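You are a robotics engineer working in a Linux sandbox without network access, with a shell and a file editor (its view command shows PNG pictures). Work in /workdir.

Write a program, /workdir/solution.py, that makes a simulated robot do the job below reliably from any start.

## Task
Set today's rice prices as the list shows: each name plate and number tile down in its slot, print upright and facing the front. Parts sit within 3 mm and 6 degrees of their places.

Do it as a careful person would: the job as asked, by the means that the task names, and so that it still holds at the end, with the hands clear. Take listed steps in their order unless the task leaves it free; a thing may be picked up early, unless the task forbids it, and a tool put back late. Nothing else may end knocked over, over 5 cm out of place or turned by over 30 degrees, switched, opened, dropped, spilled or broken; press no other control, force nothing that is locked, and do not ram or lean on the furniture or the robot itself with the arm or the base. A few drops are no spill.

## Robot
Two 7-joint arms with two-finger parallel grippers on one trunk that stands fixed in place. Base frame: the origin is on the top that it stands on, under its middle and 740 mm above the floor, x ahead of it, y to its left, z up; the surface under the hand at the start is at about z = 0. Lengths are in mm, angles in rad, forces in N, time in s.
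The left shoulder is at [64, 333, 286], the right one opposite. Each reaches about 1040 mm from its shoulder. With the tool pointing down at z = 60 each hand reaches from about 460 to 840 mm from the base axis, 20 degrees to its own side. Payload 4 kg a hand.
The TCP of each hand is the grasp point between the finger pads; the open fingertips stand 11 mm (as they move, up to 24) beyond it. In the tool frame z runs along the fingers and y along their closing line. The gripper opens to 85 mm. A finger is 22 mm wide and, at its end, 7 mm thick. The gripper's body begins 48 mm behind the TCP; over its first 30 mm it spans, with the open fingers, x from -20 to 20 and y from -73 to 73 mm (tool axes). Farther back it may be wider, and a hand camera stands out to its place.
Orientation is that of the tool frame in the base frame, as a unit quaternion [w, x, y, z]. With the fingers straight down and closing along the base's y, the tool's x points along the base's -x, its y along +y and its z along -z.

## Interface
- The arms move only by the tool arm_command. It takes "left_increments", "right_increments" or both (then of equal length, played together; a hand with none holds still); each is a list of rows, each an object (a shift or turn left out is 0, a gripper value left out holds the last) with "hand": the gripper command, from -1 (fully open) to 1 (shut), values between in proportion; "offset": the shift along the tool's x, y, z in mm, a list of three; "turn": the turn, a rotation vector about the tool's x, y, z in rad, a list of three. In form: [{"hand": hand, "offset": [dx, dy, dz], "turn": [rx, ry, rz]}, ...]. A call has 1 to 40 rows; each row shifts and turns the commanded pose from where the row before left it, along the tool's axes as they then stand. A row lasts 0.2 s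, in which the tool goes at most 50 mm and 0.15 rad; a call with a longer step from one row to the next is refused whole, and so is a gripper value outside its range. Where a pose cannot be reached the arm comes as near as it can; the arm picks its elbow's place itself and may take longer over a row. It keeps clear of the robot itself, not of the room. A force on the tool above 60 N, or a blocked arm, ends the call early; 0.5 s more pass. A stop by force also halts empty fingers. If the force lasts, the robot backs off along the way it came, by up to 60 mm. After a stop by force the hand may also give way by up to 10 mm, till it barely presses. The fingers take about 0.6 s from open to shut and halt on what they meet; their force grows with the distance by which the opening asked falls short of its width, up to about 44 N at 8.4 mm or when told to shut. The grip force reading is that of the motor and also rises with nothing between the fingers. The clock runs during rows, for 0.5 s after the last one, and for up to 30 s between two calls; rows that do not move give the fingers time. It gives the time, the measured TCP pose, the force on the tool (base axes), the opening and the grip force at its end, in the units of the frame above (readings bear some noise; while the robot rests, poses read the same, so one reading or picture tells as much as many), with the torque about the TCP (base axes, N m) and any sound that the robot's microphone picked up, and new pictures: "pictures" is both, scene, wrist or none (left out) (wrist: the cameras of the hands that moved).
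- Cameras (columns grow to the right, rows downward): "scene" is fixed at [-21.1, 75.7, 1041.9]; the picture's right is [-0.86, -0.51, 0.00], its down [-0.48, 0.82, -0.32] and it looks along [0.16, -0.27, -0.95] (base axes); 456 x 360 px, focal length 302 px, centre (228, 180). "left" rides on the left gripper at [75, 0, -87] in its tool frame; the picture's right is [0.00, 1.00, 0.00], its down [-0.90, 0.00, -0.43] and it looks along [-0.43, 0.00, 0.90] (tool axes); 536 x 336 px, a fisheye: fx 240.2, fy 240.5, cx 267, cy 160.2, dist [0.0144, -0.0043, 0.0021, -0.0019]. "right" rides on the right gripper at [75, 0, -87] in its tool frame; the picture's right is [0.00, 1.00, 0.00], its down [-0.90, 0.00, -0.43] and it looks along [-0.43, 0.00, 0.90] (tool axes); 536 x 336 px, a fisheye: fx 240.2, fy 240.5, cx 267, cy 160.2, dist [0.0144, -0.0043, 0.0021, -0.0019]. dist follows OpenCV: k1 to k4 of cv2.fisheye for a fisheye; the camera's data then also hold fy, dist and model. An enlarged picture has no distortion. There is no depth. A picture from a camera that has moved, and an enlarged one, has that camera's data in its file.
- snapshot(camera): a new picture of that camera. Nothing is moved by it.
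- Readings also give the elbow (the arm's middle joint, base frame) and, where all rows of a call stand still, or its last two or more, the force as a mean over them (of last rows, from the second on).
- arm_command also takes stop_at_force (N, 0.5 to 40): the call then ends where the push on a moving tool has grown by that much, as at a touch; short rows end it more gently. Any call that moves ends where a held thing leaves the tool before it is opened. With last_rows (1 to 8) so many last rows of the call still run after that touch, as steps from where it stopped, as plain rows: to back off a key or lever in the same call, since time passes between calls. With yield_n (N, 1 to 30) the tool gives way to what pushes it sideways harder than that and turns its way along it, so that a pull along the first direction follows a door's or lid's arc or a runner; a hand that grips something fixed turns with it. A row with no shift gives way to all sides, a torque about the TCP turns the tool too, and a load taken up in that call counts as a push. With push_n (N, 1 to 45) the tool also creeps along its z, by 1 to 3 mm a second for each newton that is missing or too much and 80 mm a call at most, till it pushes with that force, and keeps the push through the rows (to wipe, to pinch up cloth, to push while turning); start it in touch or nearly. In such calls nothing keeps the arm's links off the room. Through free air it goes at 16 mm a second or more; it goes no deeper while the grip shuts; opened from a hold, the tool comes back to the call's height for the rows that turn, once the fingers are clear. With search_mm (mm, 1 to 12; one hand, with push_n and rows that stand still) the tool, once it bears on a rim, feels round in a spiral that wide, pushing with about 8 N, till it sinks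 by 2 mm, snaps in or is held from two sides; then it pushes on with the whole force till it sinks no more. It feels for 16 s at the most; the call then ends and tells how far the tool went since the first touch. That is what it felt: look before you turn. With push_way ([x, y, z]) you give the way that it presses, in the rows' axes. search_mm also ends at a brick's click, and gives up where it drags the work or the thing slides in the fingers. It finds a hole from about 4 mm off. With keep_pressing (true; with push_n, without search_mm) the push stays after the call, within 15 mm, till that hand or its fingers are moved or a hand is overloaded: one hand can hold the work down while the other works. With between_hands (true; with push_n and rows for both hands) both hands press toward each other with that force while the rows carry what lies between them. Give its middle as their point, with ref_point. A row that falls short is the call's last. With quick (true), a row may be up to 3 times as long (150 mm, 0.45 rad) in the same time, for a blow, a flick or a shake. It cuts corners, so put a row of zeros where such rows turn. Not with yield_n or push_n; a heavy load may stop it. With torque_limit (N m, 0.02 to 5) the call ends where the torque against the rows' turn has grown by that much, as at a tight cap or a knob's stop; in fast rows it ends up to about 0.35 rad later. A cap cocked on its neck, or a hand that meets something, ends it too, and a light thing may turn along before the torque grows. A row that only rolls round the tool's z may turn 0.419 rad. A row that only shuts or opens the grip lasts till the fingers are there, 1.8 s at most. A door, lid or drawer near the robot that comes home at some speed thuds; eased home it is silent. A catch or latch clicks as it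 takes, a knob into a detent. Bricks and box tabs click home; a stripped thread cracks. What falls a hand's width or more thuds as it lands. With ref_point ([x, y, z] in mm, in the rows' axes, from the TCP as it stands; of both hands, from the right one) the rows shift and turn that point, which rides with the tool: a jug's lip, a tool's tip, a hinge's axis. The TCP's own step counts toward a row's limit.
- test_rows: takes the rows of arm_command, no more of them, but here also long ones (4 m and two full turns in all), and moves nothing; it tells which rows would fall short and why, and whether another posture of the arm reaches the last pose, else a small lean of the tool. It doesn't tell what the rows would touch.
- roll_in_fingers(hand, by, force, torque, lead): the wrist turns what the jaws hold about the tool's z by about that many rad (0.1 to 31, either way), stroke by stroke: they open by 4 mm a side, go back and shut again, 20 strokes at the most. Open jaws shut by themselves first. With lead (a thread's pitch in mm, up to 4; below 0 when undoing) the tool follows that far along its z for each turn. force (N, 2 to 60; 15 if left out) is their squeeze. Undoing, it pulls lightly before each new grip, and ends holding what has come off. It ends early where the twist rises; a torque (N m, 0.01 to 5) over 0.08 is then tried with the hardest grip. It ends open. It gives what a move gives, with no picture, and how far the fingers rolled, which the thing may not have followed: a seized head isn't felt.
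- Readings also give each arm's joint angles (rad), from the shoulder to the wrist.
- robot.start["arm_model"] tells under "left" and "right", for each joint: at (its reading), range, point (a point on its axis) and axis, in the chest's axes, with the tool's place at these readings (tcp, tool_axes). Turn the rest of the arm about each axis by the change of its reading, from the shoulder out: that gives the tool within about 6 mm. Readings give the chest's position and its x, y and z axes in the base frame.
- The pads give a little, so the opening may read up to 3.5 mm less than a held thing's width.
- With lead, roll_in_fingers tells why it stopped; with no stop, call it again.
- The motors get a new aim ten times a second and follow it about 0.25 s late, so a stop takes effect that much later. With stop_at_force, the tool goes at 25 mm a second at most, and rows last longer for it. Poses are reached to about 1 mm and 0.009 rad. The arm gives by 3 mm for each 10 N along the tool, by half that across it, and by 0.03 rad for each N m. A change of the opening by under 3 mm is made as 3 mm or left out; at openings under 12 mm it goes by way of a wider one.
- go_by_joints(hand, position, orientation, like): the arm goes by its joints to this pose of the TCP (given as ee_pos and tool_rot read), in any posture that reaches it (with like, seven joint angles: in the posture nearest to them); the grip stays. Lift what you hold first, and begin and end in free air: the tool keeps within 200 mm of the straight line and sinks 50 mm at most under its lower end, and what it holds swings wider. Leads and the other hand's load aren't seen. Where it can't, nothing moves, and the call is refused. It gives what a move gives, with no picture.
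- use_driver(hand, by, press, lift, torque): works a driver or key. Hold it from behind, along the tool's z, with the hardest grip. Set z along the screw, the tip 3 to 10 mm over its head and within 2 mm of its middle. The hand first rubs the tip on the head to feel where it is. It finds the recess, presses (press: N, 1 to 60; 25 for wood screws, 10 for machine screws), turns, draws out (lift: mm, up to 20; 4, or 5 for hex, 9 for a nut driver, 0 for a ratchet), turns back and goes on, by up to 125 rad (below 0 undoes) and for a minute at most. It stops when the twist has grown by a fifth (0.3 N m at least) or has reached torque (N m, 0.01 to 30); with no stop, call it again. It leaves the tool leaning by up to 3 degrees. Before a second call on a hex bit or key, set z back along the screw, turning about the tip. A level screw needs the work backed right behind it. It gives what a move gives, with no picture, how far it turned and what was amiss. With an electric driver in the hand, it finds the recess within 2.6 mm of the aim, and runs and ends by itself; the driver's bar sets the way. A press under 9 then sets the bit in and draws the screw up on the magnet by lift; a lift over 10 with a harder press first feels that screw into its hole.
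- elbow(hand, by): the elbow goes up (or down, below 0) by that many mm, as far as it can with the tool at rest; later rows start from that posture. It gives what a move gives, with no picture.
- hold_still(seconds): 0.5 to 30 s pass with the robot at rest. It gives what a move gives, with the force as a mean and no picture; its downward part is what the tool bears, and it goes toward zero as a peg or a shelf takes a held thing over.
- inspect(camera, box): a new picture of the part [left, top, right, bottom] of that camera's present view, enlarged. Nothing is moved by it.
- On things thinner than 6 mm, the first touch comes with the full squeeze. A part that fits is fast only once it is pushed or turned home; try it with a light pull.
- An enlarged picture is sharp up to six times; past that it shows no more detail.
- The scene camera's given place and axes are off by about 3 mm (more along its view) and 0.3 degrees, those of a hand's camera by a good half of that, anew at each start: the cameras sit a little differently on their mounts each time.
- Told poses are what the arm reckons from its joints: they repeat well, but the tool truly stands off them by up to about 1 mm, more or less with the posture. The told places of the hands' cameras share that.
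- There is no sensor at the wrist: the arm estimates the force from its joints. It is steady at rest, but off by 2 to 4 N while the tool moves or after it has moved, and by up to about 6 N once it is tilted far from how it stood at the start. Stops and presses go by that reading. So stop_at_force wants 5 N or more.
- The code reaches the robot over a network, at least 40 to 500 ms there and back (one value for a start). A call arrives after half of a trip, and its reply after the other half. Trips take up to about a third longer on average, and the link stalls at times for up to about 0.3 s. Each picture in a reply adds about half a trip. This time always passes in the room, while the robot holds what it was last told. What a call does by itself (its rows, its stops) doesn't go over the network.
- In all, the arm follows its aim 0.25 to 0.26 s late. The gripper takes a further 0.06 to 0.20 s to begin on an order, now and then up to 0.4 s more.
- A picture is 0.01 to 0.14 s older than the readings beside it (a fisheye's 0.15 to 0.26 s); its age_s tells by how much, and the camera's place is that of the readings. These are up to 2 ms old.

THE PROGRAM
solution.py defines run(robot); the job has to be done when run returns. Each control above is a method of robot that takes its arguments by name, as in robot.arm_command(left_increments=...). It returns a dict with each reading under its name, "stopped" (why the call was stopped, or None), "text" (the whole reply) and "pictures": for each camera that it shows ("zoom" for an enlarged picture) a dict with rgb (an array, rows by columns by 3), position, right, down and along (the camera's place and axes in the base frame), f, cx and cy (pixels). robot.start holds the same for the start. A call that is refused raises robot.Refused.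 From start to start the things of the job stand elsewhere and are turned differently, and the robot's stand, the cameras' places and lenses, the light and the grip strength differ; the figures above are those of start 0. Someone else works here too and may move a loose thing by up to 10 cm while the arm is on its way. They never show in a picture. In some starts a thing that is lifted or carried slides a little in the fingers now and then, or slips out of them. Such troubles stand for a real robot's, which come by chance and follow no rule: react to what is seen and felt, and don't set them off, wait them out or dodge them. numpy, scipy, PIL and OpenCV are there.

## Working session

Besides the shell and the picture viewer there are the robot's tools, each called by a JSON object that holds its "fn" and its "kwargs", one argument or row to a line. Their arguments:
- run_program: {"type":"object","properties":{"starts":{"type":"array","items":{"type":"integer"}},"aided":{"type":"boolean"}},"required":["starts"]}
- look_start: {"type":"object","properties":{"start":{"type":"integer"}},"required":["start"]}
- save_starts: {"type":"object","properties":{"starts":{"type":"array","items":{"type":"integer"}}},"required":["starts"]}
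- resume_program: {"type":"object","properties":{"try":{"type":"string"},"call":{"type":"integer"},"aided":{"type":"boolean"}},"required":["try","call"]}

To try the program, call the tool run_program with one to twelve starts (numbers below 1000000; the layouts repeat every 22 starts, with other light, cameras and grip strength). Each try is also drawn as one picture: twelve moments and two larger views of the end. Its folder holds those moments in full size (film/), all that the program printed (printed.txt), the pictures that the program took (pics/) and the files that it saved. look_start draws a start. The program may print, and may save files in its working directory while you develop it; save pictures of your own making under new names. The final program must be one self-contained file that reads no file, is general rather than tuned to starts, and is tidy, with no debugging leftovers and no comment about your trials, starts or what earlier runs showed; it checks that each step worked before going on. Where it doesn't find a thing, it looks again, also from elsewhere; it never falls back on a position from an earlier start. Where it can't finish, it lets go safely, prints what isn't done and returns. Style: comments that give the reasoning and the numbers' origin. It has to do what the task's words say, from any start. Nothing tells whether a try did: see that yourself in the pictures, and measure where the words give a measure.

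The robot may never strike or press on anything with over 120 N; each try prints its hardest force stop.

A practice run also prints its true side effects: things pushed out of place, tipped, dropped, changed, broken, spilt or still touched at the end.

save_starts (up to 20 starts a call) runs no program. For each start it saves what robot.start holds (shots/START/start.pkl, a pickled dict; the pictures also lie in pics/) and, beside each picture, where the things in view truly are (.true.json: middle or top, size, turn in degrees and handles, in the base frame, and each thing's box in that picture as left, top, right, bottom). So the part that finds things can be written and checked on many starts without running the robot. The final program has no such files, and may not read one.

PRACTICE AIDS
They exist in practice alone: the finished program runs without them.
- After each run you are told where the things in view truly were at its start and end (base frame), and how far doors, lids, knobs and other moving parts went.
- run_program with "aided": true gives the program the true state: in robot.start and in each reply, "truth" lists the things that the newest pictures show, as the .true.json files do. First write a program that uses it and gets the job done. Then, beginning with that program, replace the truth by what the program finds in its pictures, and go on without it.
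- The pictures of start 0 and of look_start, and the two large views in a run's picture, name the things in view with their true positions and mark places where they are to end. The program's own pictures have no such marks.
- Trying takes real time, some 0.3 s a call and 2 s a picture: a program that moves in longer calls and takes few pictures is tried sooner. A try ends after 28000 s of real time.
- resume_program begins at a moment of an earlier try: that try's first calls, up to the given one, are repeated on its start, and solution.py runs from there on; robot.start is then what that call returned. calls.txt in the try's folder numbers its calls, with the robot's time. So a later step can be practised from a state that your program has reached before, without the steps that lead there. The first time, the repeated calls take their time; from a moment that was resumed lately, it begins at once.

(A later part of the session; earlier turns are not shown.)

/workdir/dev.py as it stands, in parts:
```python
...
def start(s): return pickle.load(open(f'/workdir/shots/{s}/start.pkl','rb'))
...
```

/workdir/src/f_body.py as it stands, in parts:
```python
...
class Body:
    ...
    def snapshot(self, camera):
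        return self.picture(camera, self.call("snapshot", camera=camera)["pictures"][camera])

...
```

{"fn": "run_program", "kwargs": {
  "starts": [45,56,57,58,59,60,61,62,63,66],
  "aided": true
}}

```text
start 45: the program ran to its end; ended at 487 s after 263 calls; force stops 0; side effects: none; picture: runs/033_start45/film.png
truly, at the start (base frame, mm): red rice plate middle [228.0, 151.0, 48.0], turned -78.0 degrees; white rice plate middle [173.0, 140.0, 48.0], turned -78.0 degrees; brown rice plate middle [253.0, 34.0, 48.0], turned -78.0 degrees; sticky rice plate middle [198.0, 22.0, 48.0], turned -78.0 degrees; number five tile middle [480.0, -429.0, 48.0], turned -88.0 degrees; number two tile middle [430.0, -430.0, 48.0], turned -88.0 degrees; number four tile middle [381.0, -432.0, 48.0], turned -88.0 degrees; number four tile middle [483.0, -499.0, 48.0], turned -88.0 degrees; number eight tile middle [433.0, -500.0, 48.0], turned -88.0 degrees; number seven tile middle [383.0, -502.0, 48.0], turned -88.0 degrees; number six tile middle [485.0, -569.0, 48.0], turned -88.0 degrees; number six tile middle [385.0, -572.0, 48.0], turned -88.0 degrees; number three tile middle [435.0, -570.0, 48.0], turned -88.0 degrees; digit holder middle [433.0, -500.0, 15.0], turned -88.0 degrees; right clip middle [595.0, 36.0, 53.0], turned to -0.0 degrees (shut 0.0, open 100.0); box lid middle [602.0, 134.0, 67.0], turned -94.0 degrees
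truly, at the end (base frame, mm): red rice plate middle [388.0, -159.0, 122.0], turned -86.0 degrees; white rice plate middle [342.0, -162.0, 98.0], turned -86.0 degrees; brown rice plate middle [296.0, -166.0, 74.0], turned -86.0 degrees; sticky rice plate middle [250.0, -169.0, 50.0], turned -86.0 degrees; number five tile middle [348.0, -255.0, 98.0], turned -86.0 degrees; number two tile middle [260.0, -316.0, 50.0], turned -86.0 degrees; number four tile middle [352.0, -309.0, 98.0], turned -86.0 degrees; number four tile middle [306.0, -313.0, 74.0], turned -86.0 degrees; number eight tile middle [398.0, -306.0, 122.0], turned -86.0 degrees; number seven tile middle [257.0, -262.0, 50.0], turned -86.0 degrees; number six tile middle [302.0, -258.0, 74.0], turned -86.0 degrees; number six tile middle [394.0, -252.0, 122.0], turned -86.0 degrees; number three tile middle [435.0, -570.0, 48.0], turned -88.0 degrees; flour carton middle [524.0, 366.0, 45.0], turned -87.0 degrees; digit holder middle [432.0, -500.0, 15.0], turned -88.0 degrees
truly, parts that move: right clip turns from 0 (shut) to 100 (open) degrees: -0 at the start, -0 to -0 on the way, -0 at the end
END undone [] cpu 36 clock 486.7

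start 56: the program ran to its end; ended at 645 s after 320 calls; force stops 0; side effects: none; picture: runs/033_start56/film.png
truly, at the start (base frame, mm): red rice plate middle [329.0, 574.0, 48.0], turned -116.0 degrees; white rice plate middle [278.0, 598.0, 48.0], turned -116.0 degrees; brown rice plate middle [276.0, 466.0, 48.0], turned -116.0 degrees; sticky rice plate middle [226.0, 490.0, 48.0], turned -116.0 degrees; number five tile middle [231.0, 43.0, 48.0], turned -82.0 degrees; number two tile middle [182.0, 36.0, 48.0], turned -82.0 degrees; number four tile middle [132.0, 29.0, 48.0], turned -82.0 degrees; number four tile middle [241.0, -26.0, 48.0], turned -82.0 degrees; number eight tile middle [192.0, -33.0, 48.0], turned -82.0 degrees; number seven tile middle [143.0, -41.0, 48.0], turned -82.0 degrees; number six tile middle [252.0, -96.0, 48.0], turned -82.0 degrees; number six tile middle [153.0, -110.0, 48.0], turned -82.0 degrees; box lid middle [550.0, 546.0, 67.0], turned -103.0 degrees; rice price list middle [551.0, 196.0, 173.0], turned -93.0 degrees; left clip middle [572.0, 642.0, 53.0], turned to -0.0 degrees (shut 0.0, open 100.0); right clip middle [528.0, 450.0, 53.0], turned to -0.0 degrees (shut 0.0, open 100.0)
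truly, at the end (base frame, mm): red rice plate middle [295.0, 288.0, 122.0], turned -95.0 degrees; white rice plate middle [249.0, 292.0, 98.0], turned -95.0 degrees; brown rice plate middle [203.0, 295.0, 74.0], turned -95.0 degrees; sticky rice plate middle [157.0, 299.0, 50.0], turned -95.0 degrees; number five tile middle [241.0, 199.0, 98.0], turned -95.0 degrees; number two tile middle [145.0, 152.0, 50.0], turned -95.0 degrees; number four tile middle [190.0, 148.0, 74.0], turned -95.0 degrees; number four tile middle [236.0, 144.0, 98.0], turned -95.0 degrees; number eight tile middle [283.0, 140.0, 122.0], turned -95.0 degrees; number seven tile middle [149.0, 206.0, 50.0], turned -95.0 degrees; number six tile middle [287.0, 194.0, 122.0], turned -95.0 degrees; number six tile middle [195.0, 202.0, 74.0], turned -95.0 degrees; salt carton middle [415.0, -353.0, 45.0], turned -94.0 degrees; plate holder middle [277.0, 532.0, 15.0], turned -116.0 degrees; box lid middle [550.0, 546.0, 67.0], turned -103.0 degrees
truly, parts that move: left clip turns from 0 (shut) to 100 (open) degrees: -0 at the start, -0 to -0 on the way, -0 at the end; right clip turns from 0 (shut) to 100 (open) degrees: -0 at the start, -0 to -0 on the way, -0 at the end
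END undone [] cpu 63 clock 645.1

start 57: the program ran to its end; ended at 496 s after 281 calls; force stops 0; side effects: none; picture: runs/033_start57/film.png
truly, at the start (base frame, mm): red rice plate middle [398.0, 597.0, 48.0], turned -103.0 degrees; white rice plate middle [343.0, 610.0, 48.0], turned -103.0 degrees; brown rice plate middle [370.0, 480.0, 48.0], turned -103.0 degrees; sticky rice plate middle [316.0, 493.0, 48.0], turned -103.0 degrees; number five tile middle [249.0, 18.0, 48.0], turned -71.0 degrees; number two tile middle [202.0, 2.0, 48.0], turned -71.0 degrees; number four tile middle [155.0, -15.0, 48.0], turned -71.0 degrees; number four tile middle [272.0, -48.0, 48.0], turned -71.0 degrees; number eight tile middle [225.0, -64.0, 48.0], turned -71.0 degrees; number seven tile middle [178.0, -81.0, 48.0], turned -71.0 degrees; number six tile middle [296.0, -114.0, 48.0], turned -71.0 degrees; number six tile middle [201.0, -147.0, 48.0], turned -71.0 degrees; rice price list middle [539.0, 150.0, 173.0], turned -90.0 degrees; right clip middle [572.0, 438.0, 53.0], turned to -0.0 degrees (shut 0.0, open 100.0); plate holder middle [357.0, 545.0, 15.0], turned -103.0 degrees; box lid middle [596.0, 534.0, 67.0], turned -104.0 degrees
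truly, at the end (base frame, mm): red rice plate middle [335.0, 281.0, 122.0], turned -96.0 degrees; white rice plate middle [289.0, 285.0, 98.0], turned -96.0 degrees; brown rice plate middle [244.0, 290.0, 74.0], turned -96.0 degrees; sticky rice plate middle [198.0, 295.0, 50.0], turned -96.0 degrees; number five tile middle [280.0, 192.0, 98.0], turned -96.0 degrees; number two tile middle [183.0, 148.0, 50.0], turned -96.0 degrees; number four tile middle [228.0, 144.0, 74.0], turned -96.0 degrees; number four tile middle [275.0, 138.0, 98.0], turned -96.0 degrees; number eight tile middle [320.0, 134.0, 122.0], turned -96.0 degrees; number seven tile middle [188.0, 202.0, 50.0], turned -96.0 degrees; number six tile middle [326.0, 187.0, 122.0], turned -96.0 degrees; number six tile middle [234.0, 197.0, 74.0], turned -96.0 degrees; salt carton middle [444.0, -363.0, 45.0], turned -95.0 degrees; plate holder middle [357.0, 545.0, 15.0], turned -103.0 degrees; number three tile middle [247.0, -131.0, 48.0], turned -71.0 degrees
truly, parts that move: right clip turns from 0 (shut) to 100 (open) degrees: -0 at the start, -0 to -0 on the way, -0 at the end
END undone [] cpu 36 clock 496.4

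start 58: the program ran to its end; ended at 571 s after 278 calls; force stops 0; side effects: none; picture: runs/033_start58/film.png
truly, at the start (base frame, mm): red rice plate middle [187.0, 167.0, 48.0], turned -66.0 degrees; white rice plate middle [136.0, 144.0, 48.0], turned -66.0 degrees; brown rice plate middle [236.0, 58.0, 48.0], turned -66.0 degrees; sticky rice plate middle [185.0, 34.0, 48.0], turned -66.0 degrees; number five tile middle [443.0, -389.0, 48.0], turned -93.0 degrees; number two tile middle [393.0, -387.0, 48.0], turned -93.0 degrees; number four tile middle [343.0, -384.0, 48.0], turned -93.0 degrees; number four tile middle [439.0, -459.0, 48.0], turned -93.0 degrees; number eight tile middle [389.0, -456.0, 48.0], turned -93.0 degrees; number seven tile middle [339.0, -454.0, 48.0], turned -93.0 degrees; number six tile middle [435.0, -529.0, 48.0], turned -93.0 degrees; number six tile middle [335.0, -524.0, 48.0], turned -93.0 degrees; number three tile middle [385.0, -526.0, 48.0], turned -93.0 degrees; rice price list middle [624.0, -172.0, 173.0], turned -92.0 degrees; digit holder middle [389.0, -456.0, 15.0], turned -93.0 degrees; right clip middle [570.0, 84.0, 53.0], turned to -0.0 degrees (shut 0.0, open 100.0)
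truly, at the end (base frame, mm): red rice plate middle [367.0, -116.0, 122.0], turned -85.0 degrees; white rice plate middle [321.0, -120.0, 98.0], turned -85.0 degrees; brown rice plate middle [275.0, -125.0, 74.0], turned -85.0 degrees; sticky rice plate middle [229.0, -129.0, 50.0], turned -85.0 degrees; number five tile middle [329.0, -213.0, 98.0], turned -85.0 degrees; number two tile middle [243.0, -275.0, 50.0], turned -85.0 degrees; number four tile middle [335.0, -266.0, 98.0], turned -85.0 degrees; number four tile middle [289.0, -271.0, 74.0], turned -85.0 degrees; number eight tile middle [381.0, -262.0, 122.0], turned -85.0 degrees; number seven tile middle [238.0, -222.0, 50.0], turned -85.0 degrees; number six tile middle [284.0, -218.0, 74.0], turned -85.0 degrees; number six tile middle [376.0, -208.0, 122.0], turned -85.0 degrees; number three tile middle [384.0, -526.0, 48.0], turned -93.0 degrees; flour carton middle [491.0, 412.0, 45.0], turned -86.0 degrees; digit holder middle [388.0, -456.0, 15.0], turned -93.0 degrees
truly, parts that move: right clip turns from 0 (shut) to 100 (open) degrees: -0 at the start, -0 to -0 on the way, -0 at the end
END undone [] cpu 38 clock 570.9

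start 59: the program ran to its end; ended at 680 s after 296 calls; force stops 0; side effects: none; picture: runs/033_start59/film.png
truly, at the start (base frame, mm): red rice plate middle [208.0, 81.0, 48.0], turned -110.0 degrees; white rice plate middle [155.0, 100.0, 48.0], turned -110.0 degrees; brown rice plate middle [168.0, -32.0, 48.0], turned -110.0 degrees; sticky rice plate middle [115.0, -13.0, 48.0], turned -110.0 degrees; number five tile middle [349.0, -497.0, 48.0], turned -121.0 degrees; number two tile middle [306.0, -472.0, 48.0], turned -121.0 degrees; number four tile middle [263.0, -446.0, 48.0], turned -121.0 degrees; number four tile middle [313.0, -557.0, 48.0], turned -121.0 degrees; number eight tile middle [270.0, -532.0, 48.0], turned -121.0 degrees; number seven tile middle [227.0, -506.0, 48.0], turned -121.0 degrees; number six tile middle [277.0, -617.0, 48.0], turned -121.0 degrees; number six tile middle [191.0, -566.0, 48.0], turned -121.0 degrees; rice price list middle [524.0, -267.0, 173.0], turned -95.0 degrees; right clip middle [570.0, -9.0, 53.0], turned to -0.0 degrees (shut 0.0, open 100.0); number three tile middle [234.0, -592.0, 48.0], turned -121.0 degrees; digit holder middle [270.0, -532.0, 15.0], turned -121.0 degrees
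truly, at the end (base frame, mm): red rice plate middle [341.0, -178.0, 122.0], turned -93.0 degrees; white rice plate middle [295.0, -175.0, 98.0], turned -93.0 degrees; brown rice plate middle [249.0, -173.0, 74.0], turned -92.0 degrees; sticky rice plate middle [203.0, -171.0, 50.0], turned -93.0 degrees; number five tile middle [290.0, -268.0, 98.0], turned -93.0 degrees; number two tile middle [196.0, -318.0, 50.0], turned -93.0 degrees; number four tile middle [288.0, -323.0, 98.0], turned -93.0 degrees; number four tile middle [242.0, -320.0, 74.0], turned -93.0 degrees; number eight tile middle [334.0, -325.0, 122.0], turned -93.0 degrees; number seven tile middle [198.0, -264.0, 50.0], turned -93.0 degrees; number six tile middle [244.0, -266.0, 74.0], turned -93.0 degrees; number six tile middle [336.0, -271.0, 122.0], turned -93.0 degrees; number three tile middle [234.0, -592.0, 48.0], turned -121.0 degrees; digit holder middle [269.0, -531.0, 15.0], turned -121.0 degrees; flour carton middle [538.0, 328.0, 45.0], turned -94.0 degrees
truly, parts that move: right clip turns from 0 (shut) to 100 (open) degrees: -0 at the start, -0 to -0 on the way, -0 at the end
END undone [] cpu 51 clock 679.9

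start 60: the program ran to its end; ended at 508 s after 288 calls; force stops 0; side effects: none; picture: runs/033_start60/film.png
truly, at the start (base frame, mm): red rice plate middle [184.0, 135.0, 48.0], turned -64.0 degrees; white rice plate middle [134.0, 110.0, 48.0], turned -64.0 degrees; brown rice plate middle [237.0, 27.0, 48.0], turned -64.0 degrees; sticky rice plate middle [187.0, 2.0, 48.0], turned -64.0 degrees; number five tile middle [381.0, -409.0, 48.0], turned -97.0 degrees; number two tile middle [331.0, -403.0, 48.0], turned -97.0 degrees; number four tile middle [281.0, -396.0, 48.0], turned -97.0 degrees; number four tile middle [372.0, -479.0, 48.0], turned -97.0 degrees; number eight tile middle [322.0, -472.0, 48.0], turned -97.0 degrees; number seven tile middle [272.0, -466.0, 48.0], turned -97.0 degrees; number six tile middle [362.0, -548.0, 48.0], turned -97.0 degrees; number six tile middle [263.0, -535.0, 48.0], turned -97.0 degrees; number three tile middle [313.0, -542.0, 48.0], turned -97.0 degrees; right clip middle [564.0, 54.0, 53.0], turned to -0.0 degrees (shut 0.0, open 100.0); digit holder middle [322.0, -472.0, 15.0], turned -97.0 degrees; box lid middle [572.0, 152.0, 67.0], turned -94.0 degrees
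truly, at the end (base frame, mm): red rice plate middle [356.0, -139.0, 122.0], turned -86.0 degrees; white rice plate middle [309.0, -143.0, 98.0], turned -86.0 degrees; brown rice plate middle [264.0, -146.0, 74.0], turned -87.0 degrees; sticky rice plate middle [218.0, -149.0, 50.0], turned -86.0 degrees; number five tile middle [315.0, -236.0, 98.0], turned -86.0 degrees; number two tile middle [227.0, -296.0, 50.0], turned -87.0 degrees; number four tile middle [319.0, -290.0, 98.0], turned -86.0 degrees; number four tile middle [272.0, -292.0, 74.0], turned -86.0 degrees; number eight tile middle [364.0, -287.0, 122.0], turned -86.0 degrees; number seven tile middle [223.0, -241.0, 50.0], turned -86.0 degrees; number six tile middle [270.0, -239.0, 74.0], turned -86.0 degrees; number six tile middle [361.0, -232.0, 122.0], turned -86.0 degrees; number three tile middle [312.0, -541.0, 48.0], turned -97.0 degrees; flour carton middle [495.0, 385.0, 45.0], turned -87.0 degrees; digit holder middle [321.0, -472.0, 15.0], turned -97.0 degrees
truly, parts that move: right clip turns from 0 (shut) to 100 (open) degrees: -0 at the start, -0 to -0 on the way, -0 at the end; left clip turns from 0 (shut) to 100 (open) degrees: -0 at the start, -0 to -0 on the way, -0 at the end
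END undone [] cpu 40 clock 507.5

start 61: the program ran to its end; ended at 882 s after 385 calls; force stops 0; side effects: none; picture: runs/033_start61/film.png
truly, at the start (base frame, mm): red rice plate middle [167.0, 187.0, 48.0], turned -66.0 degrees; white rice plate middle [116.0, 164.0, 48.0], turned -66.0 degrees; brown rice plate middle [217.0, 77.0, 48.0], turned -66.0 degrees; sticky rice plate middle [165.0, 54.0, 48.0], turned -66.0 degrees; number five tile middle [360.0, -399.0, 48.0], turned -88.0 degrees; number two tile middle [310.0, -401.0, 48.0], turned -88.0 degrees; number four tile middle [260.0, -402.0, 48.0], turned -88.0 degrees; number four tile middle [362.0, -469.0, 48.0], turned -88.0 degrees; number eight tile middle [312.0, -471.0, 48.0], turned -88.0 degrees; number seven tile middle [262.0, -472.0, 48.0], turned -88.0 degrees; number six tile middle [364.0, -539.0, 48.0], turned -88.0 degrees; number six tile middle [265.0, -542.0, 48.0], turned -88.0 degrees; number three tile middle [314.0, -541.0, 48.0], turned -88.0 degrees; digit holder middle [312.0, -471.0, 15.0], turned -88.0 degrees; rice price list middle [541.0, -258.0, 173.0], turned -88.0 degrees; salt carton middle [494.0, -739.0, 45.0], turned -90.0 degrees
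truly, at the end (base frame, mm): red rice plate middle [331.0, -108.0, 122.0], turned -91.0 degrees; white rice plate middle [286.0, -106.0, 98.0], turned -91.0 degrees; brown rice plate middle [240.0, -107.0, 74.0], turned -91.0 degrees; sticky rice plate middle [193.0, -106.0, 50.0], turned -91.0 degrees; number five tile middle [283.0, -199.0, 98.0], turned -91.0 degrees; number two tile middle [191.0, -253.0, 50.0], turned -91.0 degrees; number four tile middle [283.0, -254.0, 98.0], turned -91.0 degrees; number four tile middle [237.0, -253.0, 74.0], turned -91.0 degrees; number eight tile middle [329.0, -255.0, 122.0], turned -91.0 degrees; number seven tile middle [191.0, -198.0, 50.0], turned -91.0 degrees; number six tile middle [238.0, -199.0, 74.0], turned -91.0 degrees; number six tile middle [329.0, -201.0, 122.0], turned -91.0 degrees; number three tile middle [313.0, -541.0, 48.0], turned -88.0 degrees; flour carton middle [511.0, 405.0, 45.0], turned -92.0 degrees; digit holder middle [311.0, -471.0, 15.0], turned -88.0 degrees; salt carton middle [494.0, -739.0, 45.0], turned -90.0 degrees
truly, parts that move: right clip turns from 0 (shut) to 100 (open) degrees: -0 at the start, -0 to -0 on the way, -0 at the end
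[171s c76 p15] TROUBLE tile from seat 2: it slipped out of the fingers
END undone [] cpu 83 clock 881.4

start 62: the program ran to its end; ended at 521 s after 288 calls; force stops 0; side effects: none; picture: runs/033_start62/film.png
truly, at the start (base frame, mm): red rice plate middle [231.0, 101.0, 48.0], turned -74.0 degrees; white rice plate middle [178.0, 85.0, 48.0], turned -74.0 degrees; brown rice plate middle [265.0, -14.0, 48.0], turned -74.0 degrees; sticky rice plate middle [211.0, -30.0, 48.0], turned -74.0 degrees; number five tile middle [317.0, -491.0, 48.0], turned -98.0 degrees; number two tile middle [268.0, -483.0, 48.0], turned -98.0 degrees; number four tile middle [218.0, -476.0, 48.0], turned -98.0 degrees; number four tile middle [307.0, -560.0, 48.0], turned -98.0 degrees; number eight tile middle [258.0, -552.0, 48.0], turned -98.0 degrees; number seven tile middle [208.0, -545.0, 48.0], turned -98.0 degrees; number six tile middle [297.0, -629.0, 48.0], turned -98.0 degrees; number six tile middle [198.0, -614.0, 48.0], turned -98.0 degrees; number three tile middle [247.0, -622.0, 48.0], turned -98.0 degrees; right clip middle [577.0, -33.0, 53.0], turned to -0.0 degrees (shut 0.0, open 100.0); box lid middle [589.0, 65.0, 67.0], turned -97.0 degrees; digit holder middle [258.0, -552.0, 15.0], turned -98.0 degrees
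truly, at the end (base frame, mm): red rice plate middle [360.0, -217.0, 122.0], turned -89.0 degrees; white rice plate middle [314.0, -218.0, 98.0], turned -89.0 degrees; brown rice plate middle [268.0, -219.0, 74.0], turned -89.0 degrees; sticky rice plate middle [222.0, -219.0, 50.0], turned -89.0 degrees; number five tile middle [316.0, -311.0, 98.0], turned -89.0 degrees; number two tile middle [225.0, -367.0, 50.0], turned -89.0 degrees; number four tile middle [271.0, -366.0, 74.0], turned -89.0 degrees; number four tile middle [317.0, -365.0, 98.0], turned -89.0 degrees; number eight tile middle [363.0, -364.0, 122.0], turned -89.0 degrees; number seven tile middle [223.0, -313.0, 50.0], turned -89.0 degrees; number six tile middle [269.0, -311.0, 74.0], turned -89.0 degrees; number six tile middle [362.0, -310.0, 122.0], turned -89.0 degrees; number three tile middle [247.0, -622.0, 48.0], turned -99.0 degrees; digit holder middle [257.0, -552.0, 15.0], turned -99.0 degrees; flour carton middle [523.0, 301.0, 45.0], turned -90.0 degrees
truly, parts that move: right clip turns from 0 (shut) to 100 (open) degrees: -0 at the start, -0 to -0 on the way, -0 at the end
END undone [] cpu 42 clock 520.5

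start 63: the program ran to its end; ended at 831 s after 366 calls; force stops 0; side effects: none; picture: runs/033_start63/film.png
truly, at the start (base frame, mm): red rice plate middle [185.0, 30.0, 48.0], turned -100.0 degrees; white rice plate middle [130.0, 40.0, 48.0], turned -100.0 degrees; brown rice plate middle [164.0, -88.0, 48.0], turned -100.0 degrees; sticky rice plate middle [108.0, -78.0, 48.0], turned -100.0 degrees; number five tile middle [346.0, -477.0, 48.0], turned -82.0 degrees; number two tile middle [297.0, -484.0, 48.0], turned -82.0 degrees; number four tile middle [247.0, -491.0, 48.0], turned -82.0 degrees; number four tile middle [356.0, -546.0, 48.0], turned -82.0 degrees; number eight tile middle [306.0, -553.0, 48.0], turned -82.0 degrees; number seven tile middle [257.0, -560.0, 48.0], turned -82.0 degrees; number six tile middle [365.0, -616.0, 48.0], turned -82.0 degrees; number six tile middle [266.0, -629.0, 48.0], turned -82.0 degrees; box lid middle [569.0, 23.0, 67.0], turned -100.0 degrees; right clip middle [552.0, -74.0, 53.0], turned to -0.0 degrees (shut 0.0, open 100.0); clip box middle [569.0, 23.0, 32.0], turned -100.0 degrees; left clip middle [587.0, 120.0, 53.0], turned to -0.0 degrees (shut 0.0, open 100.0)
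truly, at the end (base frame, mm): red rice plate middle [325.0, -245.0, 122.0], turned -92.0 degrees; white rice plate middle [279.0, -245.0, 98.0], turned -92.0 degrees; brown rice plate middle [233.0, -242.0, 74.0], turned -92.0 degrees; sticky rice plate middle [187.0, -240.0, 50.0], turned -92.0 degrees; number five tile middle [275.0, -337.0, 98.0], turned -93.0 degrees; number two tile middle [181.0, -388.0, 50.0], turned -92.0 degrees; number four tile middle [227.0, -390.0, 74.0], turned -92.0 degrees; number four tile middle [273.0, -391.0, 98.0], turned -92.0 degrees; number eight tile middle [319.0, -392.0, 122.0], turned -92.0 degrees; number seven tile middle [183.0, -334.0, 50.0], turned -92.0 degrees; number six tile middle [229.0, -335.0, 74.0], turned -92.0 degrees; number six tile middle [321.0, -339.0, 122.0], turned -92.0 degrees; number three tile middle [315.0, -622.0, 48.0], turned -82.0 degrees; digit holder middle [306.0, -553.0, 15.0], turned -82.0 degrees; flour carton middle [517.0, 262.0, 45.0], turned -93.0 degrees
truly, parts that move: right clip turns from 0 (shut) to 100 (open) degrees: -0 at the start, -0 to -0 on the way, -0 at the end; left clip turns from 0 (shut) to 100 (open) degrees: -0 at the start, -0 to -0 on the way, -0 at the end
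[236s c105 p19] TROUBLE tile from seat 4: the left hand stays 92.3 mm and 0.000 rad off its aim
plate from seat 2: it is not seen to stand right
END undone [] cpu 93 clock 831.1

start 66: the program ran to its end; ended at 615 s after 319 calls; force stops 0; side effects: none; picture: runs/033_start66/film.png
truly, at the start (base frame, mm): red rice plate middle [191.0, 189.0, 48.0], turned -80.0 degrees; white rice plate middle [135.0, 179.0, 48.0], turned -80.0 degrees; brown rice plate middle [212.0, 71.0, 48.0], turned -80.0 degrees; sticky rice plate middle [157.0, 61.0, 48.0], turned -80.0 degrees; number five tile middle [284.0, -346.0, 48.0], turned -101.0 degrees; number two tile middle [234.0, -337.0, 48.0], turned -101.0 degrees; number four tile middle [185.0, -327.0, 48.0], turned -101.0 degrees; number four tile middle [270.0, -415.0, 48.0], turned -101.0 degrees; number eight tile middle [221.0, -406.0, 48.0], turned -101.0 degrees; number seven tile middle [172.0, -396.0, 48.0], turned -101.0 degrees; number six tile middle [257.0, -484.0, 48.0], turned -101.0 degrees; number six tile middle [159.0, -465.0, 48.0], turned -101.0 degrees; rice price list middle [589.0, -213.0, 173.0], turned -84.0 degrees; number three tile middle [208.0, -474.0, 48.0], turned -101.0 degrees; right clip middle [584.0, 114.0, 53.0], turned to -0.0 degrees (shut 0.0, open 100.0); digit holder middle [221.0, -406.0, 15.0], turned -101.0 degrees
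truly, at the end (base frame, mm): red rice plate middle [373.0, -77.0, 122.0], turned -87.0 degrees; white rice plate middle [327.0, -79.0, 98.0], turned -87.0 degrees; brown rice plate middle [282.0, -83.0, 74.0], turned -87.0 degrees; sticky rice plate middle [236.0, -85.0, 50.0], turned -87.0 degrees; number five tile middle [332.0, -173.0, 98.0], turned -87.0 degrees; number two tile middle [243.0, -232.0, 50.0], turned -87.0 degrees; number four tile middle [335.0, -227.0, 98.0], turned -87.0 degrees; number four tile middle [289.0, -230.0, 74.0], turned -87.0 degrees; number eight tile middle [381.0, -225.0, 122.0], turned -87.0 degrees; number seven tile middle [240.0, -178.0, 50.0], turned -87.0 degrees; number six tile middle [286.0, -175.0, 74.0], turned -87.0 degrees; number six tile middle [378.0, -171.0, 122.0], turned -87.0 degrees; number three tile middle [208.0, -474.0, 48.0], turned -101.0 degrees; flour carton middle [519.0, 446.0, 45.0], turned -88.0 degrees
truly, parts that move: right clip turns from 0 (shut) to 100 (open) degrees: -0 at the start, -0 to -0 on the way, -0 at the end
[147s c69 p15] TROUBLE tile from seat 2: the fingers met something on their way to it
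END undone [] cpu 49 clock 615.4
```

```bash
cd /workdir && grep -B14 -A14 "TROUBLE" runs/033_start63/out.txt | cut -c1-330; echo; grep -A25 "\] check" runs/033_start63/out.txt | cut -c1-200; echo; grep -B8 -A12 "TROUBLE" runs/033_start66/out.txt | cut -c1-300
```

```text
[192s c81 p16]   insert True at [-0.03 -0.18 -0.8 ]
[196s c84 p17]   top 0.06 | true number seven tile [0.2 0.5 0. ] tilt 0/0
[196s c84 p17] --- take tile from seat 4 left cost 5.3 grip at [ 3. -0. 19.] way [ 0.5  -0.   -0.87] closing [-0. -1.  0.]
[207s c88 p18] measure ('tile', 3) moved [-0.   0.1  0.3] [0. 0. 0.] support 0.67
[207s c88 p18]   top 0.04 | true number two tile [-0.2  0.7 -0.1] tilt 0/0
[211s c89 p18]   feel short 0.6 [-0.4 -0.3  0.4] [-0.1 -0.  -0. ] f [0.8, 0.5, -1.0] None
[216s c92 p18]   feel short 0.1 [ 0.1 -0.1 -0. ] [-0.1 -0.  -0. ] f [-0.3, 0.6, -1.4] None
[220s c94 p18] put ('board', 2) left
[224s c97 p19] measure ('board', 2) moved [-0.2  0.5 -0. ] [0. 0. 0.] support 0.77
[232s c101 p19]   feel short 3.4 [ 2.2  0.4 -2.6] [-0.  -0.   0.4] f [0.1, 0.4, 1.2] None
[232s c101 p19]   insert True at [-0.47 -0.57  0.3 ]
   reply arm_command None ["left hand out of reach, approached as far as the arm can: row 1 (row 1: the arm would meet the robot's body; short by 11.0 mm and 0.0 rad)"]
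   reply arm_command None ["left hand out of reach, approached as far as the arm can: row 1 (row 1: the arm would meet the robot's body; short by 19.0 mm and 0.0 rad)"]
   reply arm_command None ["left hand out of reach, approached as far as the arm can: row 1 (row 1: the arm would meet the robot's body; short by 19.0 mm and 0.0 rad)"]
[236s c105 p19] TROUBLE tile from seat 4: the left hand stays 92.3 mm and 0.000 rad off its aim
tile from seat 4: the left hand stays 92.3 mm and 0.000 rad off its aim
[236s c105 p19] --- take plate from seat 4 left cost 0.9 grip at [ 0.  0. 20.] way [ 0.  0. -1.] closing [-0. -1.  0.]
[240s c108 p20] measure ('plate', 3) moved [-0.3 -0.4  0.2] [ 0.  0. -0.] support 0.70
[240s c108 p20]   top 0.01 | true brown rice plate [-1.6  0.5 -0.1] tilt 0/0
[243s c109 p20]   feel short 0.5 [ 0.  -0.3  0.4] [-0.1  0.1  0.3] f [0.3, 1.3, -0.3] None
[247s c111 p20]   feel short 0.7 [-0.4 -0.1 -0.6] [-0.1 -0.1  0.3] f [0.4, 0.6, 0.1] None
[250s c113 p20] put ('board', 3) left
[254s c116 p21] measure ('board', 3) moved [-0.  -0.  -0.1] [ 0.  0. -0.] support 0.84
[259s c118 p21]   feel short 3.3 [ 1.  -0.2 -3.1] [ 0.2  0.2 -0.2] f [-0.5, 2.3, 4.5] None
[259s c118 p21]   insert True at [ 0.13 -1.05  0.09]
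[263s c121 p22]   top 0.01 | true brown rice plate [-0.5  0.3  0.1] tilt 0/0
[263s c121 p22] --- take tile from seat 9 right cost 8.0 grip at [ 0.  5. 23.] way [-0.   -0.5  -0.87] closing [-1.  0.  0.]
[280s c128 p23] measure ('tile', 8) moved [-0.9  0.7  0.3] [0.  0.  0.2] support 0.82
[280s c128 p23]   top 0.05 | true number six tile [ 0.7 -0.3 -0.3] tilt 0/0

[558s c272 p46] check
[568s c277 p47]   fit 0.00 [ -3.1  -0.1 -10.9] [-0.3 -1.3 -0.3] | true brown rice plate [ 3.7 46.2 35.4] tilt 0/1
[568s c277 p47]   fit 0.00 [-2.4  1.9 -0.3] [-4.4  2.   0.4] | true brown rice plate [ 1.9 42.3 28. ] tilt 0/5
[568s c277 p47]   fit 0.00 [-5.9 -2.1 -1.2] [ 5.5 -5.5 -0.9] | true brown rice plate [ 7.4 50.6 20.1] tilt 0/8
[568s c277 p47]   fit 0.76 [ 0.1 -0.4  0.2] [-0.4  0.4 -0.4] | true number two tile [1.  0.5 0.1] tilt 0/1
[576s c280 p48]   fit 0.00 [  4.2  -0.1 -12.6] [-0.1 -6.8  1. ] | true brown rice plate [ 0.9 46.3 37.2] tilt 0/7
[576s c280 p48]   fit 0.00 [  3.9   0.5 -13.5] [-4.8 -6.1  1.2] | true brown rice plate [ 1.1 42.5 41.6] tilt 0/8
[576s c280 p48]   fit 0.00 [  3.1  -0.7 -14.7] [ 4.3 -3.8 -0.1] | true brown rice plate [-0.8 49.7 35.4] tilt 0/6
[589s c285 p49]   fit 0.00 [ -5.7  -0.2 -12.7] [-0.3 -5.8 -0.2] | true brown rice plate [ 8.5 46.1 36.5] tilt 0/6
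[589s c285 p49]   fit 0.00 [-6.2  1.5 -2.8] [-4.9 -4.4  0.2] | true brown rice plate [ 7.8 42.2 30.2] tilt 0/7
[589s c285 p49]   fit 0.00 [-4.9 -1.7 -4.7] [4.2 4.2 0.1] | true brown rice plate [ 2.3 49.8 25.5] tilt 0/6
[594s c288 p50]   fit 0.00 [ -5.8   0.7 -11.6] [ 0.5  4.2 -0.2] | true brown rice plate [ 2.7 45.7 35.8] tilt 0/4
[594s c288 p50]   fit 0.00 [ 1.9  2.6 14.9] [-5.4 -3.6 -0.2] | true brown rice plate [-1.6 42.4 13.5] tilt 0/6
[594s c288 p50]   fit 0.00 [-2.6 -2.2 13.7] [6.4 7.1 0.2] | true brown rice plate [ 1.5 49.1  5.3] tilt 0/10
plate from seat 2: it is not seen to stand right
[594s c288 p50] SEARCH from [ 187.   -240.54   49.7 ]
[629s c300 p53]   best_pose near [ 187.   -240.54   49.7 ] n 3: 0.86 at [ 125.32 -188.69   14.97] up [ 0.24  0.97 -0.01] | true sticky rice plate [0.9 0.8 0.3] tilt 90/91
[629s c300 p53]   look_at 0.86
[629s c300 p53] LOCATED None against [ 0. 54.  0. 54.] | true sticky rice plate [0.9 0.8 0.3] tilt 90/91
[629s c300 p53] --- take plate from seat 2 left cost 13.9 grip at [ 0. 17.  0.] way [-0. -1.  0.] closing [0. 0. 1.]
[668s c307 p54]   fit 0.56 [0.5 1.1 0.4] [-1.2  0.1  0.2] | true sticky rice plate [ 0.5 -0.3 -0.1] tilt 90/90
[671s c308 p54]   feel short 1.0 [ 0.6  0.7 -0.1] [-0.1  0.1 -0.1] f [-0.2, 0.4, -1.5] None
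[676s c310 p54]   feel short 0.8 [-0.3 -0.7  0.3] [-0.1  0.1 -0.1] f [-0.1, 0.6, -1.5] None
[680s c312 p54] SHOW
[709s c322 p55]   gauged True ['right'] [-0.1  0.7  0. ] [   0.3 -180.     0. ] against [ 0. 72. 14. 72.] | true sticky rice plate [0.5 0.3 0.4] tilt 121/121
[709s c322 p55] HAND OVER
--
[811s c358 p59] check
[822s c363 p60]   fit 0.74 [ 0.1 -0.4  0.2] [-0.3 -0.  -0.4] | true number two tile [0.9 0.5 0.1] tilt 0/0
END undone [] cpu 93 clock 831.1

[109s c52 p13] measure ('board', 0) moved [-0.3  0.2  0. ] [-0.  -0.  -0.1] support 0.80
[115s c56 p13]   feel short 3.2 [-0.6  0.  -3.2] [0.1 0.3 0.1] f [0.6, -0.7, 0.4] stopped in row 8 (right hand): the force on the tool changed by as much as was asked; the commanded pose now lies on the row's line, as far along as the tool got
[115s c56 p13]   insert True at [ 0.04 -0.09  0.22]
[119s c59 p14]   top 0.02 | true sticky rice plate [ 1.1 -0.1  0. ] tilt 0/0
[119s c59 p14] --- take tile from seat 2 left cost 4.3 grip at [ 5.  0. 20.] way [ 0.17  0.   -0.98] closing [0. 1. 0.]
[143s c67 p15] measure ('tile', 1) moved [-0.1  0.4  0. ] [ 0.   0.  -0.2] support 0.62
[143s c67 p15]   top 0.04 | true number seven tile [-0.  -0.9 -0. ] tilt 0/0
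[145s c68 p15]   feel short 31.9 [ -0.7  -0.7 -31.9] [-0.2 -0.  -0.2] f [-0.1, -1.4, 0.7] None
[147s c69 p15] TROUBLE tile from seat 2: the fingers met something on their way to it
tile from seat 2: the fingers met something on their way to it
[147s c69 p15] SEARCH from [ 172.85 -396.21   48.02]
[184s c85 p18]   best_pose near [ 172.85 -396.21   48.02] n 3: 0.72 at [ 172.71 -396.61   47.36] up [0.01 0.   1.  ] | true number seven tile [-0.5 -0.8  0.6] tilt 0/1
[184s c85 p18]   look_at 0.72
[205s c91 p20] LOCATED ('tile', 1) against [ 1. 53. 13. 42.] | true number seven tile [-0.  -0.9 -0. ] tilt 0/0
[205s c91 p20] --- take tile from seat 2 left cost 5.9 grip at [ 5. -0. 20.] way [ 0.17 -0.   -0.98] closing [-0. -1.  0.]
[225s c100 p21] measure ('tile', 1) moved [-0.7  0.1 -0.3] [ 0.  0. -0.] support 0.55
[225s c100 p21]   top 0.03 | true number seven tile [ 0.6 -0.9  0.3] tilt 0/0
[230s c101 p21]   feel short 1.3 [ 0.2  0.3 -1.2] [ 0.  -0.1 -0.1] f [1.0, -0.8, 0.9] None
[235s c104 p21]   feel short 0.4 [-0.1  0.   0.3] [ 0.  -0.1 -0.1] f [0.5, -1.6, 1.4] None
[238s c106 p21] put ('board', 1) left
[246s c110 p22] measure ('board', 1) moved [-0.3  0.1 -0. ] [ 0.  0. -0.] support 0.80
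```

```bash
cd /workdir && sed -n 94,110p runs/033_start63/calls.txt | cut -c1-260; sed -n 64,70p runs/033_start66/calls.txt | cut -c1-260; cat exp/peek.py peekview.py; grep -h "out of reach" runs/*/out.txt | grep -o "(row.*" | sed 's/[0-9.]\+/N/g' | sort | uniq -c; grep -l "out of reach" runs/*/out.txt; grep -E "feel short ([4-9]|[0-9][0-9])\..*None" runs/*/out.txt | cut -c1-170
```

```text
94 223.0 s go_by_joints
95 224.2 s hold_still
96 224.5 s inspect
97 226.9 s arm_command
98 228.0 s arm_command
99 229.2 s arm_command
100 231.5 s arm_command
101 233.2 s arm_command
102 234.2 s arm_command
103 235.1 s arm_command
104 236.1 s arm_command
105 238.6 s go_by_joints
106 239.9 s hold_still
107 240.1 s inspect
108 243.1 s arm_command
109 244.3 s arm_command
110 247.1 s arm_command
64 136.2 s go_by_joints
65 142.2 s go_by_joints
66 143.3 s hold_still
67 143.5 s inspect
68 145.2 s arm_command
69 146.9 s arm_command
70 148.5 s arm_command
import cv2,pickle
def run(robot):
    for k,v in robot.start.items():
        if k.startswith('left') or k in ('clock','stopped','right_joint angles'): print(k,v)
    for c in ('left','scene'):
        r=robot.snapshot(camera=c); cv2.imwrite(c+'0.png',r['pictures'][c]['rgb'][...,::-1]); pickle.dump(r['pictures'][c],open(c+'0.pkl','wb'))
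import cv2,numpy as np,glob
d=sorted(glob.glob('runs/*/left0.png'))[-1][:-9]
a=cv2.imread(d+'left0.png'); b=cv2.imread(d+'scene0.png')
a=cv2.resize(a,(574,360))
cv2.imwrite('view/a.png',np.hstack([a,b]))
      4 (row N: the arm would meet the other arm; short by N mm and N rad)']
      3 (row N: the arm would meet the robot's body; short by N mm and N rad)"]
runs/015_start12/out.txt
runs/016_start19/out.txt
runs/033_start63/out.txt
runs/015_start15/out.txt:[463s c180 p31]   feel short 4.5 [ 1.9 -0.1 -4.1] [-0.2 -0.2 -0. ] f [-1.7, 3.4, 8.8] None
runs/016_start18/out.txt:[283s c136 p26]   feel short 5.1 [ 3.   0.2 -4.1] [-0.1  0.1  0.3] f [-0.7, 0.7, 6.4] None
runs/020_start34/out.txt:[1034s c481 p91]   feel short 4.7 [ 0.5  0.4 -4.6] [-0. -0.  0.] f [0.1, 1.4, 6.7] None
runs/022_start37/out.txt:[2903s c1038 p178]   feel short 5.5 [-1.4  0.3 -5.3] [-0.  0.  0.] f [0.2, 3.8, 8.6] None
runs/022_start38/out.txt:[1061s c482 p89]   feel short 4.3 [-2.6 -0.  -3.5] [-0.  -1.  -0.1] f [-3.1, 6.0, 8.4] None
runs/022_start38/out.txt:[1395s c645 p116]   feel short 5.1 [-4.7 -0.  -2. ] [ 0.1 -0.7  0.1] f [-2.6, 0.7, 6.9] None
runs/028_start44/out.txt:[382s c188 p38]   feel short 4.2 [-3.1  0.  -2.8] [ 0.1 -0.2 -0.3] f [0.3, -0.3, 4.5] None
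runs/033_start66/out.txt:[145s c68 p15]   feel short 31.9 [ -0.7  -0.7 -31.9] [-0.2 -0.  -0.2] f [-0.1, -1.4, 0.7] None
```

```bash
cd /workdir && cat > solution.py <<'E'
import cv2,pickle
def run(robot):
    print(robot.start['text'][:1500])
    for c in ('left','scene'):
        r=robot.snapshot(camera=c); cv2.imwrite(c+'0.png',r['pictures'][c]['rgb'][...,::-1]); pickle.dump(r['pictures'][c],open(c+'0.pkl','wb'))
    for off in ([0,0,40],[0,0,-40],[30,0,0],[-30,0,0],[0,30,0],[0,-30,0]):
        r=robot.test_rows(left_increments=[{'offset':off}]); print(off,{k:v for k,v in r.items() if k not in('pictures','truth')})
E
```

```text
(no output)
```

{"fn": "resume_program", "kwargs": {
  "try": "033_start66",
  "call": 68,
  "aided": true
}}

```text
start 66: the program ran to its end; ended at 147 s after 8 calls; force stops 0; side effects: none; picture: runs/034_start66/film.png
truly, at the start (base frame, mm): red rice plate middle [191.0, 189.0, 48.0], turned -80.0 degrees; white rice plate middle [135.0, 179.0, 48.0], turned -80.0 degrees; brown rice plate middle [212.0, 71.0, 48.0], turned -80.0 degrees; sticky rice plate middle [157.0, 61.0, 48.0], turned -80.0 degrees; number five tile middle [284.0, -346.0, 48.0], turned -101.0 degrees; number two tile middle [234.0, -337.0, 48.0], turned -101.0 degrees; number four tile middle [185.0, -327.0, 48.0], turned -101.0 degrees; number four tile middle [270.0, -415.0, 48.0], turned -101.0 degrees; number eight tile middle [221.0, -406.0, 48.0], turned -101.0 degrees; number seven tile middle [172.0, -396.0, 48.0], turned -101.0 degrees; number six tile middle [257.0, -484.0, 48.0], turned -101.0 degrees; number six tile middle [159.0, -465.0, 48.0], turned -101.0 degrees; rice price list middle [589.0, -213.0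, 173.0], turned -84.0 degrees; number three tile middle [208.0, -474.0, 48.0], turned -101.0 degrees; right clip middle [584.0, 114.0, 53.0], turned to -0.0 degrees (shut 0.0, open 100.0); digit holder middle [221.0, -406.0, 15.0], turned -101.0 degrees
truly, at the end (base frame, mm): brown rice plate middle [212.0, 71.0, 48.0], turned -80.0 degrees; sticky rice plate middle [236.0, -85.0, 50.0], turned -87.0 degrees; number five tile middle [284.0, -346.0, 48.0], turned -101.0 degrees; number two tile middle [234.0, -337.0, 48.0], turned -101.0 degrees; number four tile middle [185.0, -327.0, 48.0], turned -101.0 degrees; number four tile middle [270.0, -415.0, 48.0], turned -101.0 degrees; number eight tile middle [221.0, -406.0, 48.0], turned -101.0 degrees; number seven tile middle [172.0, -396.0, 48.0], turned -101.0 degrees; number six tile middle [257.0, -484.0, 48.0], turned -101.0 degrees; number six tile middle [159.0, -465.0, 48.0], turned -101.0 degrees; number three tile middle [208.0, -474.0, 48.0], turned -101.0 degrees; digit holder middle [221.0, -406.0, 15.0], turned -101.0 degrees; rice price list middle [589.0, -213.0, 173.0], turned -84.0 degrees
truly, parts that move: right clip turns from 0 (shut) to 100 (open) degrees: -0 at the start, -0 to -0 on the way, -0 at the end
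left_ft_force: [-0.1, -1.4, 0.7]
left_wrist_torque: [0.26, 0.02, -0.02]
left_gripper_width: 20.8
left_grasp_force: 0.2
left_joint angles: [1.438, 1.058, 0.171, 0.672, -0.222, 1.26, -2.698]
left_elbow: [113.9, -33.0, 492.0]
left hand out of reach, approached as far as the arm can: row 4 (row 4: the arm would meet the robot's body; short by 4.0 mm and 0.0 rad)
right_ee_pos: [310.0, -615.2, 416.0]
right_tool_rot: [-0.002, 0.925, 0.381, 0.0]
right_ft_force: [1.4, -1.6, -1.6]
right_wrist_torque: [0.2, 0.23, -0.02]
right_gripper_width: 20.8
right_grasp_force: 0.0
right_joint angles: [-0.572, 0.157, 0.351, 1.344, -0.056, 1.653, 1.698]
right_elbow: [114.0, -372.1, 701.0]
left joints allow a turn about the tool's z of: [3.84, -0.349]
chest position: [0.2, 0.1, 285.8]
chest axes: [[1.0, 0.0, 0.0], [0.0, 1.0, 0.0], [0.0, 0.0, 1.0]]
[0, 0, 40] {'stopped': None, 'text': 'every row is in reach', 'every row is in reach': ''}
[0, 0, -40] {'stopped': None, 'text': 'every row is in reach', 'every row is in reach': ''}
[30, 0, 0] {'stopped': None, 'text': "left hand would fall short: row 1 (row 1: the arm would meet the robot's body; short by 30.0 mm and 0.0 rad; no clear posture reaches the last pose from here; it does with the tool turned by [-0.14, 0.209, -0.035] rad about the base axes)", 'left hand would fall short': "row 1 (row 1: the arm would meet the robot's body; short by 30.0 mm and 0.0 rad; no clear posture reaches the last pose from here; it does with the tool turned by [-0.14, 0.209, -0.035] rad about the base axes)"}
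[-30, 0, 0] {'stopped': None, 'text': 'left hand would fall short: row 1 (row 1: the arm would meet the other arm; short by 8.0 mm and 0.0 rad; no clear posture reaches the last pose from here; it does with the tool turned by [-0.262, 0.052, 0.0] rad about the base axes)', 'left hand would fall short': 'row 1 (row 1: the arm would meet the other arm; short by 8.0 mm and 0.0 rad; no clear posture reaches the last pose from here; it does with the tool turned by [-0.262, 0.052, 0.0] rad about the base axes)'}
[0, 30, 0] {'stopped': None, 'text': 'every row is in reach', 'every row is in reach': ''}
[0, -30, 0] {'stopped': None, 'text': 'left hand would fall short: row 1 (row 1: the arm would meet the other arm; short by 30.0 mm and 0.0 rad; no clear posture reaches the last pose from here)', 'left hand would fall short': 'row 1 (row 1: the arm would meet the other arm; short by 30.0 mm and 0.0 rad; no clear posture reaches the last pose from here)'}
```

{"fn": "resume_program", "kwargs": {
  "try": "033_start63",
  "call": 102,
  "aided": true
}}

```text
start 63: the program ran to its end; ended at 235 s after 8 calls; force stops 0; side effects: none; picture: runs/035_start63/film.png
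truly, at the start (base frame, mm): red rice plate middle [185.0, 30.0, 48.0], turned -100.0 degrees; white rice plate middle [130.0, 40.0, 48.0], turned -100.0 degrees; brown rice plate middle [164.0, -88.0, 48.0], turned -100.0 degrees; sticky rice plate middle [108.0, -78.0, 48.0], turned -100.0 degrees; number five tile middle [346.0, -477.0, 48.0], turned -82.0 degrees; number two tile middle [297.0, -484.0, 48.0], turned -82.0 degrees; number four tile middle [247.0, -491.0, 48.0], turned -82.0 degrees; number four tile middle [356.0, -546.0, 48.0], turned -82.0 degrees; number eight tile middle [306.0, -553.0, 48.0], turned -82.0 degrees; number seven tile middle [257.0, -560.0, 48.0], turned -82.0 degrees; number six tile middle [365.0, -616.0, 48.0], turned -82.0 degrees; number six tile middle [266.0, -629.0, 48.0], turned -82.0 degrees; box lid middle [569.0, 23.0, 67.0], turned -100.0 degrees; right clip middle [552.0, -74.0, 53.0], turned to -0.0 degrees (shut 0.0, open 100.0); clip box middle [569.0, 23.0, 32.0], turned -100.0 degrees; left clip middle [587.0, 120.0, 53.0], turned to -0.0 degrees (shut 0.0, open 100.0)
truly, at the end (base frame, mm): red rice plate middle [185.0, 30.0, 48.0], turned -100.0 degrees; white rice plate middle [130.0, 40.0, 48.0], turned -100.0 degrees; number five tile middle [346.0, -477.0, 48.0], turned -82.0 degrees; number two tile middle [181.0, -388.0, 50.0], turned -92.0 degrees; number four tile middle [247.0, -491.0, 48.0], turned -82.0 degrees; number four tile middle [356.0, -546.0, 48.0], turned -82.0 degrees; number eight tile middle [306.0, -553.0, 48.0], turned -82.0 degrees; number seven tile middle [183.0, -333.0, 50.0], turned -92.0 degrees; number six tile middle [365.0, -616.0, 48.0], turned -82.0 degrees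; number six tile middle [266.0, -629.0, 48.0], turned -82.0 degrees; digit holder middle [306.0, -553.0, 15.0], turned -82.0 degrees; number three tile middle [316.0, -623.0, 48.0], turned -82.0 degrees; plate holder middle [147.0, -24.0, 15.0], turned -100.0 degrees; rice price list middle [572.0, -344.0, 173.0], turned -97.0 degrees
truly, parts that move: right clip turns from 0 (shut) to 100 (open) degrees: -0 at the start, -0 to -0 on the way, -0 at the end; left clip turns from 0 (shut) to 100 (open) degrees: -0 at the start, -0 to -0 on the way, -0 at the end
382, 0.492]
left_elbow: [146.9, 3.9, 536.9]
left hand out of reach, approached as far as the arm can: row 1 (row 1: the arm would meet the robot's body; short by 11.0 mm and 0.0 rad)
right_ee_pos: [310.2, -615.5, 415.7]
right_tool_rot: [0.003, -0.381, 0.925, 0.0]
right_ft_force: [0.9, 0.2, -1.5]
right_wrist_torque: [0.04, 0.12, 0.01]
right_gripper_width: 85.1
right_grasp_force: 0.0
right_joint angles: [-0.819, 0.155, 0.051, 1.339, -0.014, 1.646, -1.494]
right_elbow: [101.0, -382.0, 700.9]
left joints allow a turn about the tool's z of: [0.175, -2.618]
chest position: [0.1, -0.3, 285.9]
chest axes: [[1.0, 0.0, 0.0], [0.0, 1.0, 0.0], [0.0, 0.0, 1.0]]
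[0, 0, 40] {'stopped': None, 'text': 'every row is in reach', 'every row is in reach': ''}
[0, 0, -40] {'stopped': None, 'text': "left hand would fall short: row 1 (row 1: the arm would meet the robot's body; short by 40.0 mm and 0.0 rad; no clear posture reaches the last pose from here; it does with the tool turned by [-0.175, 0.175, -0.087] rad about the base axes)", 'left hand would fall short': "row 1 (row 1: the arm would meet the robot's body; short by 40.0 mm and 0.0 rad; no clear posture reaches the last pose from here; it does with the tool turned by [-0.175, 0.175, -0.087] rad about the base axes)"}
[30, 0, 0] {'stopped': None, 'text': 'every row is in reach', 'every row is in reach': ''}
[-30, 0, 0] {'stopped': None, 'text': "left hand would fall short: row 1 (row 1: the arm would meet the robot's body; short by 30.0 mm and 0.0 rad; no clear posture reaches the last pose from here; it does with the tool turned by [-0.262, 0.017, 0.0] rad about the base axes)", 'left hand would fall short': "row 1 (row 1: the arm would meet the robot's body; short by 30.0 mm and 0.0 rad; no clear posture reaches the last pose from here; it does with the tool turned by [-0.262, 0.017, 0.0] rad about the base axes)"}
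[0, 30, 0] {'stopped': None, 'text': "left hand would fall short: row 1 (row 1: the arm would meet the robot's body; short by 30.0 mm and 0.0 rad; no clear posture reaches the last pose from here; it does with the tool turned by [0.017, 0.454, -0.262] rad about the base axes)", 'left hand would fall short': "row 1 (row 1: the arm would meet the robot's body; short by 30.0 mm and 0.0 rad; no clear posture reaches the last pose from here; it does with the tool turned by [0.017, 0.454, -0.262] rad about the base axes)"}
[0, -30, 0] {'stopped': None, 'text': 'every row is in reach', 'every row is in reach': ''}
```

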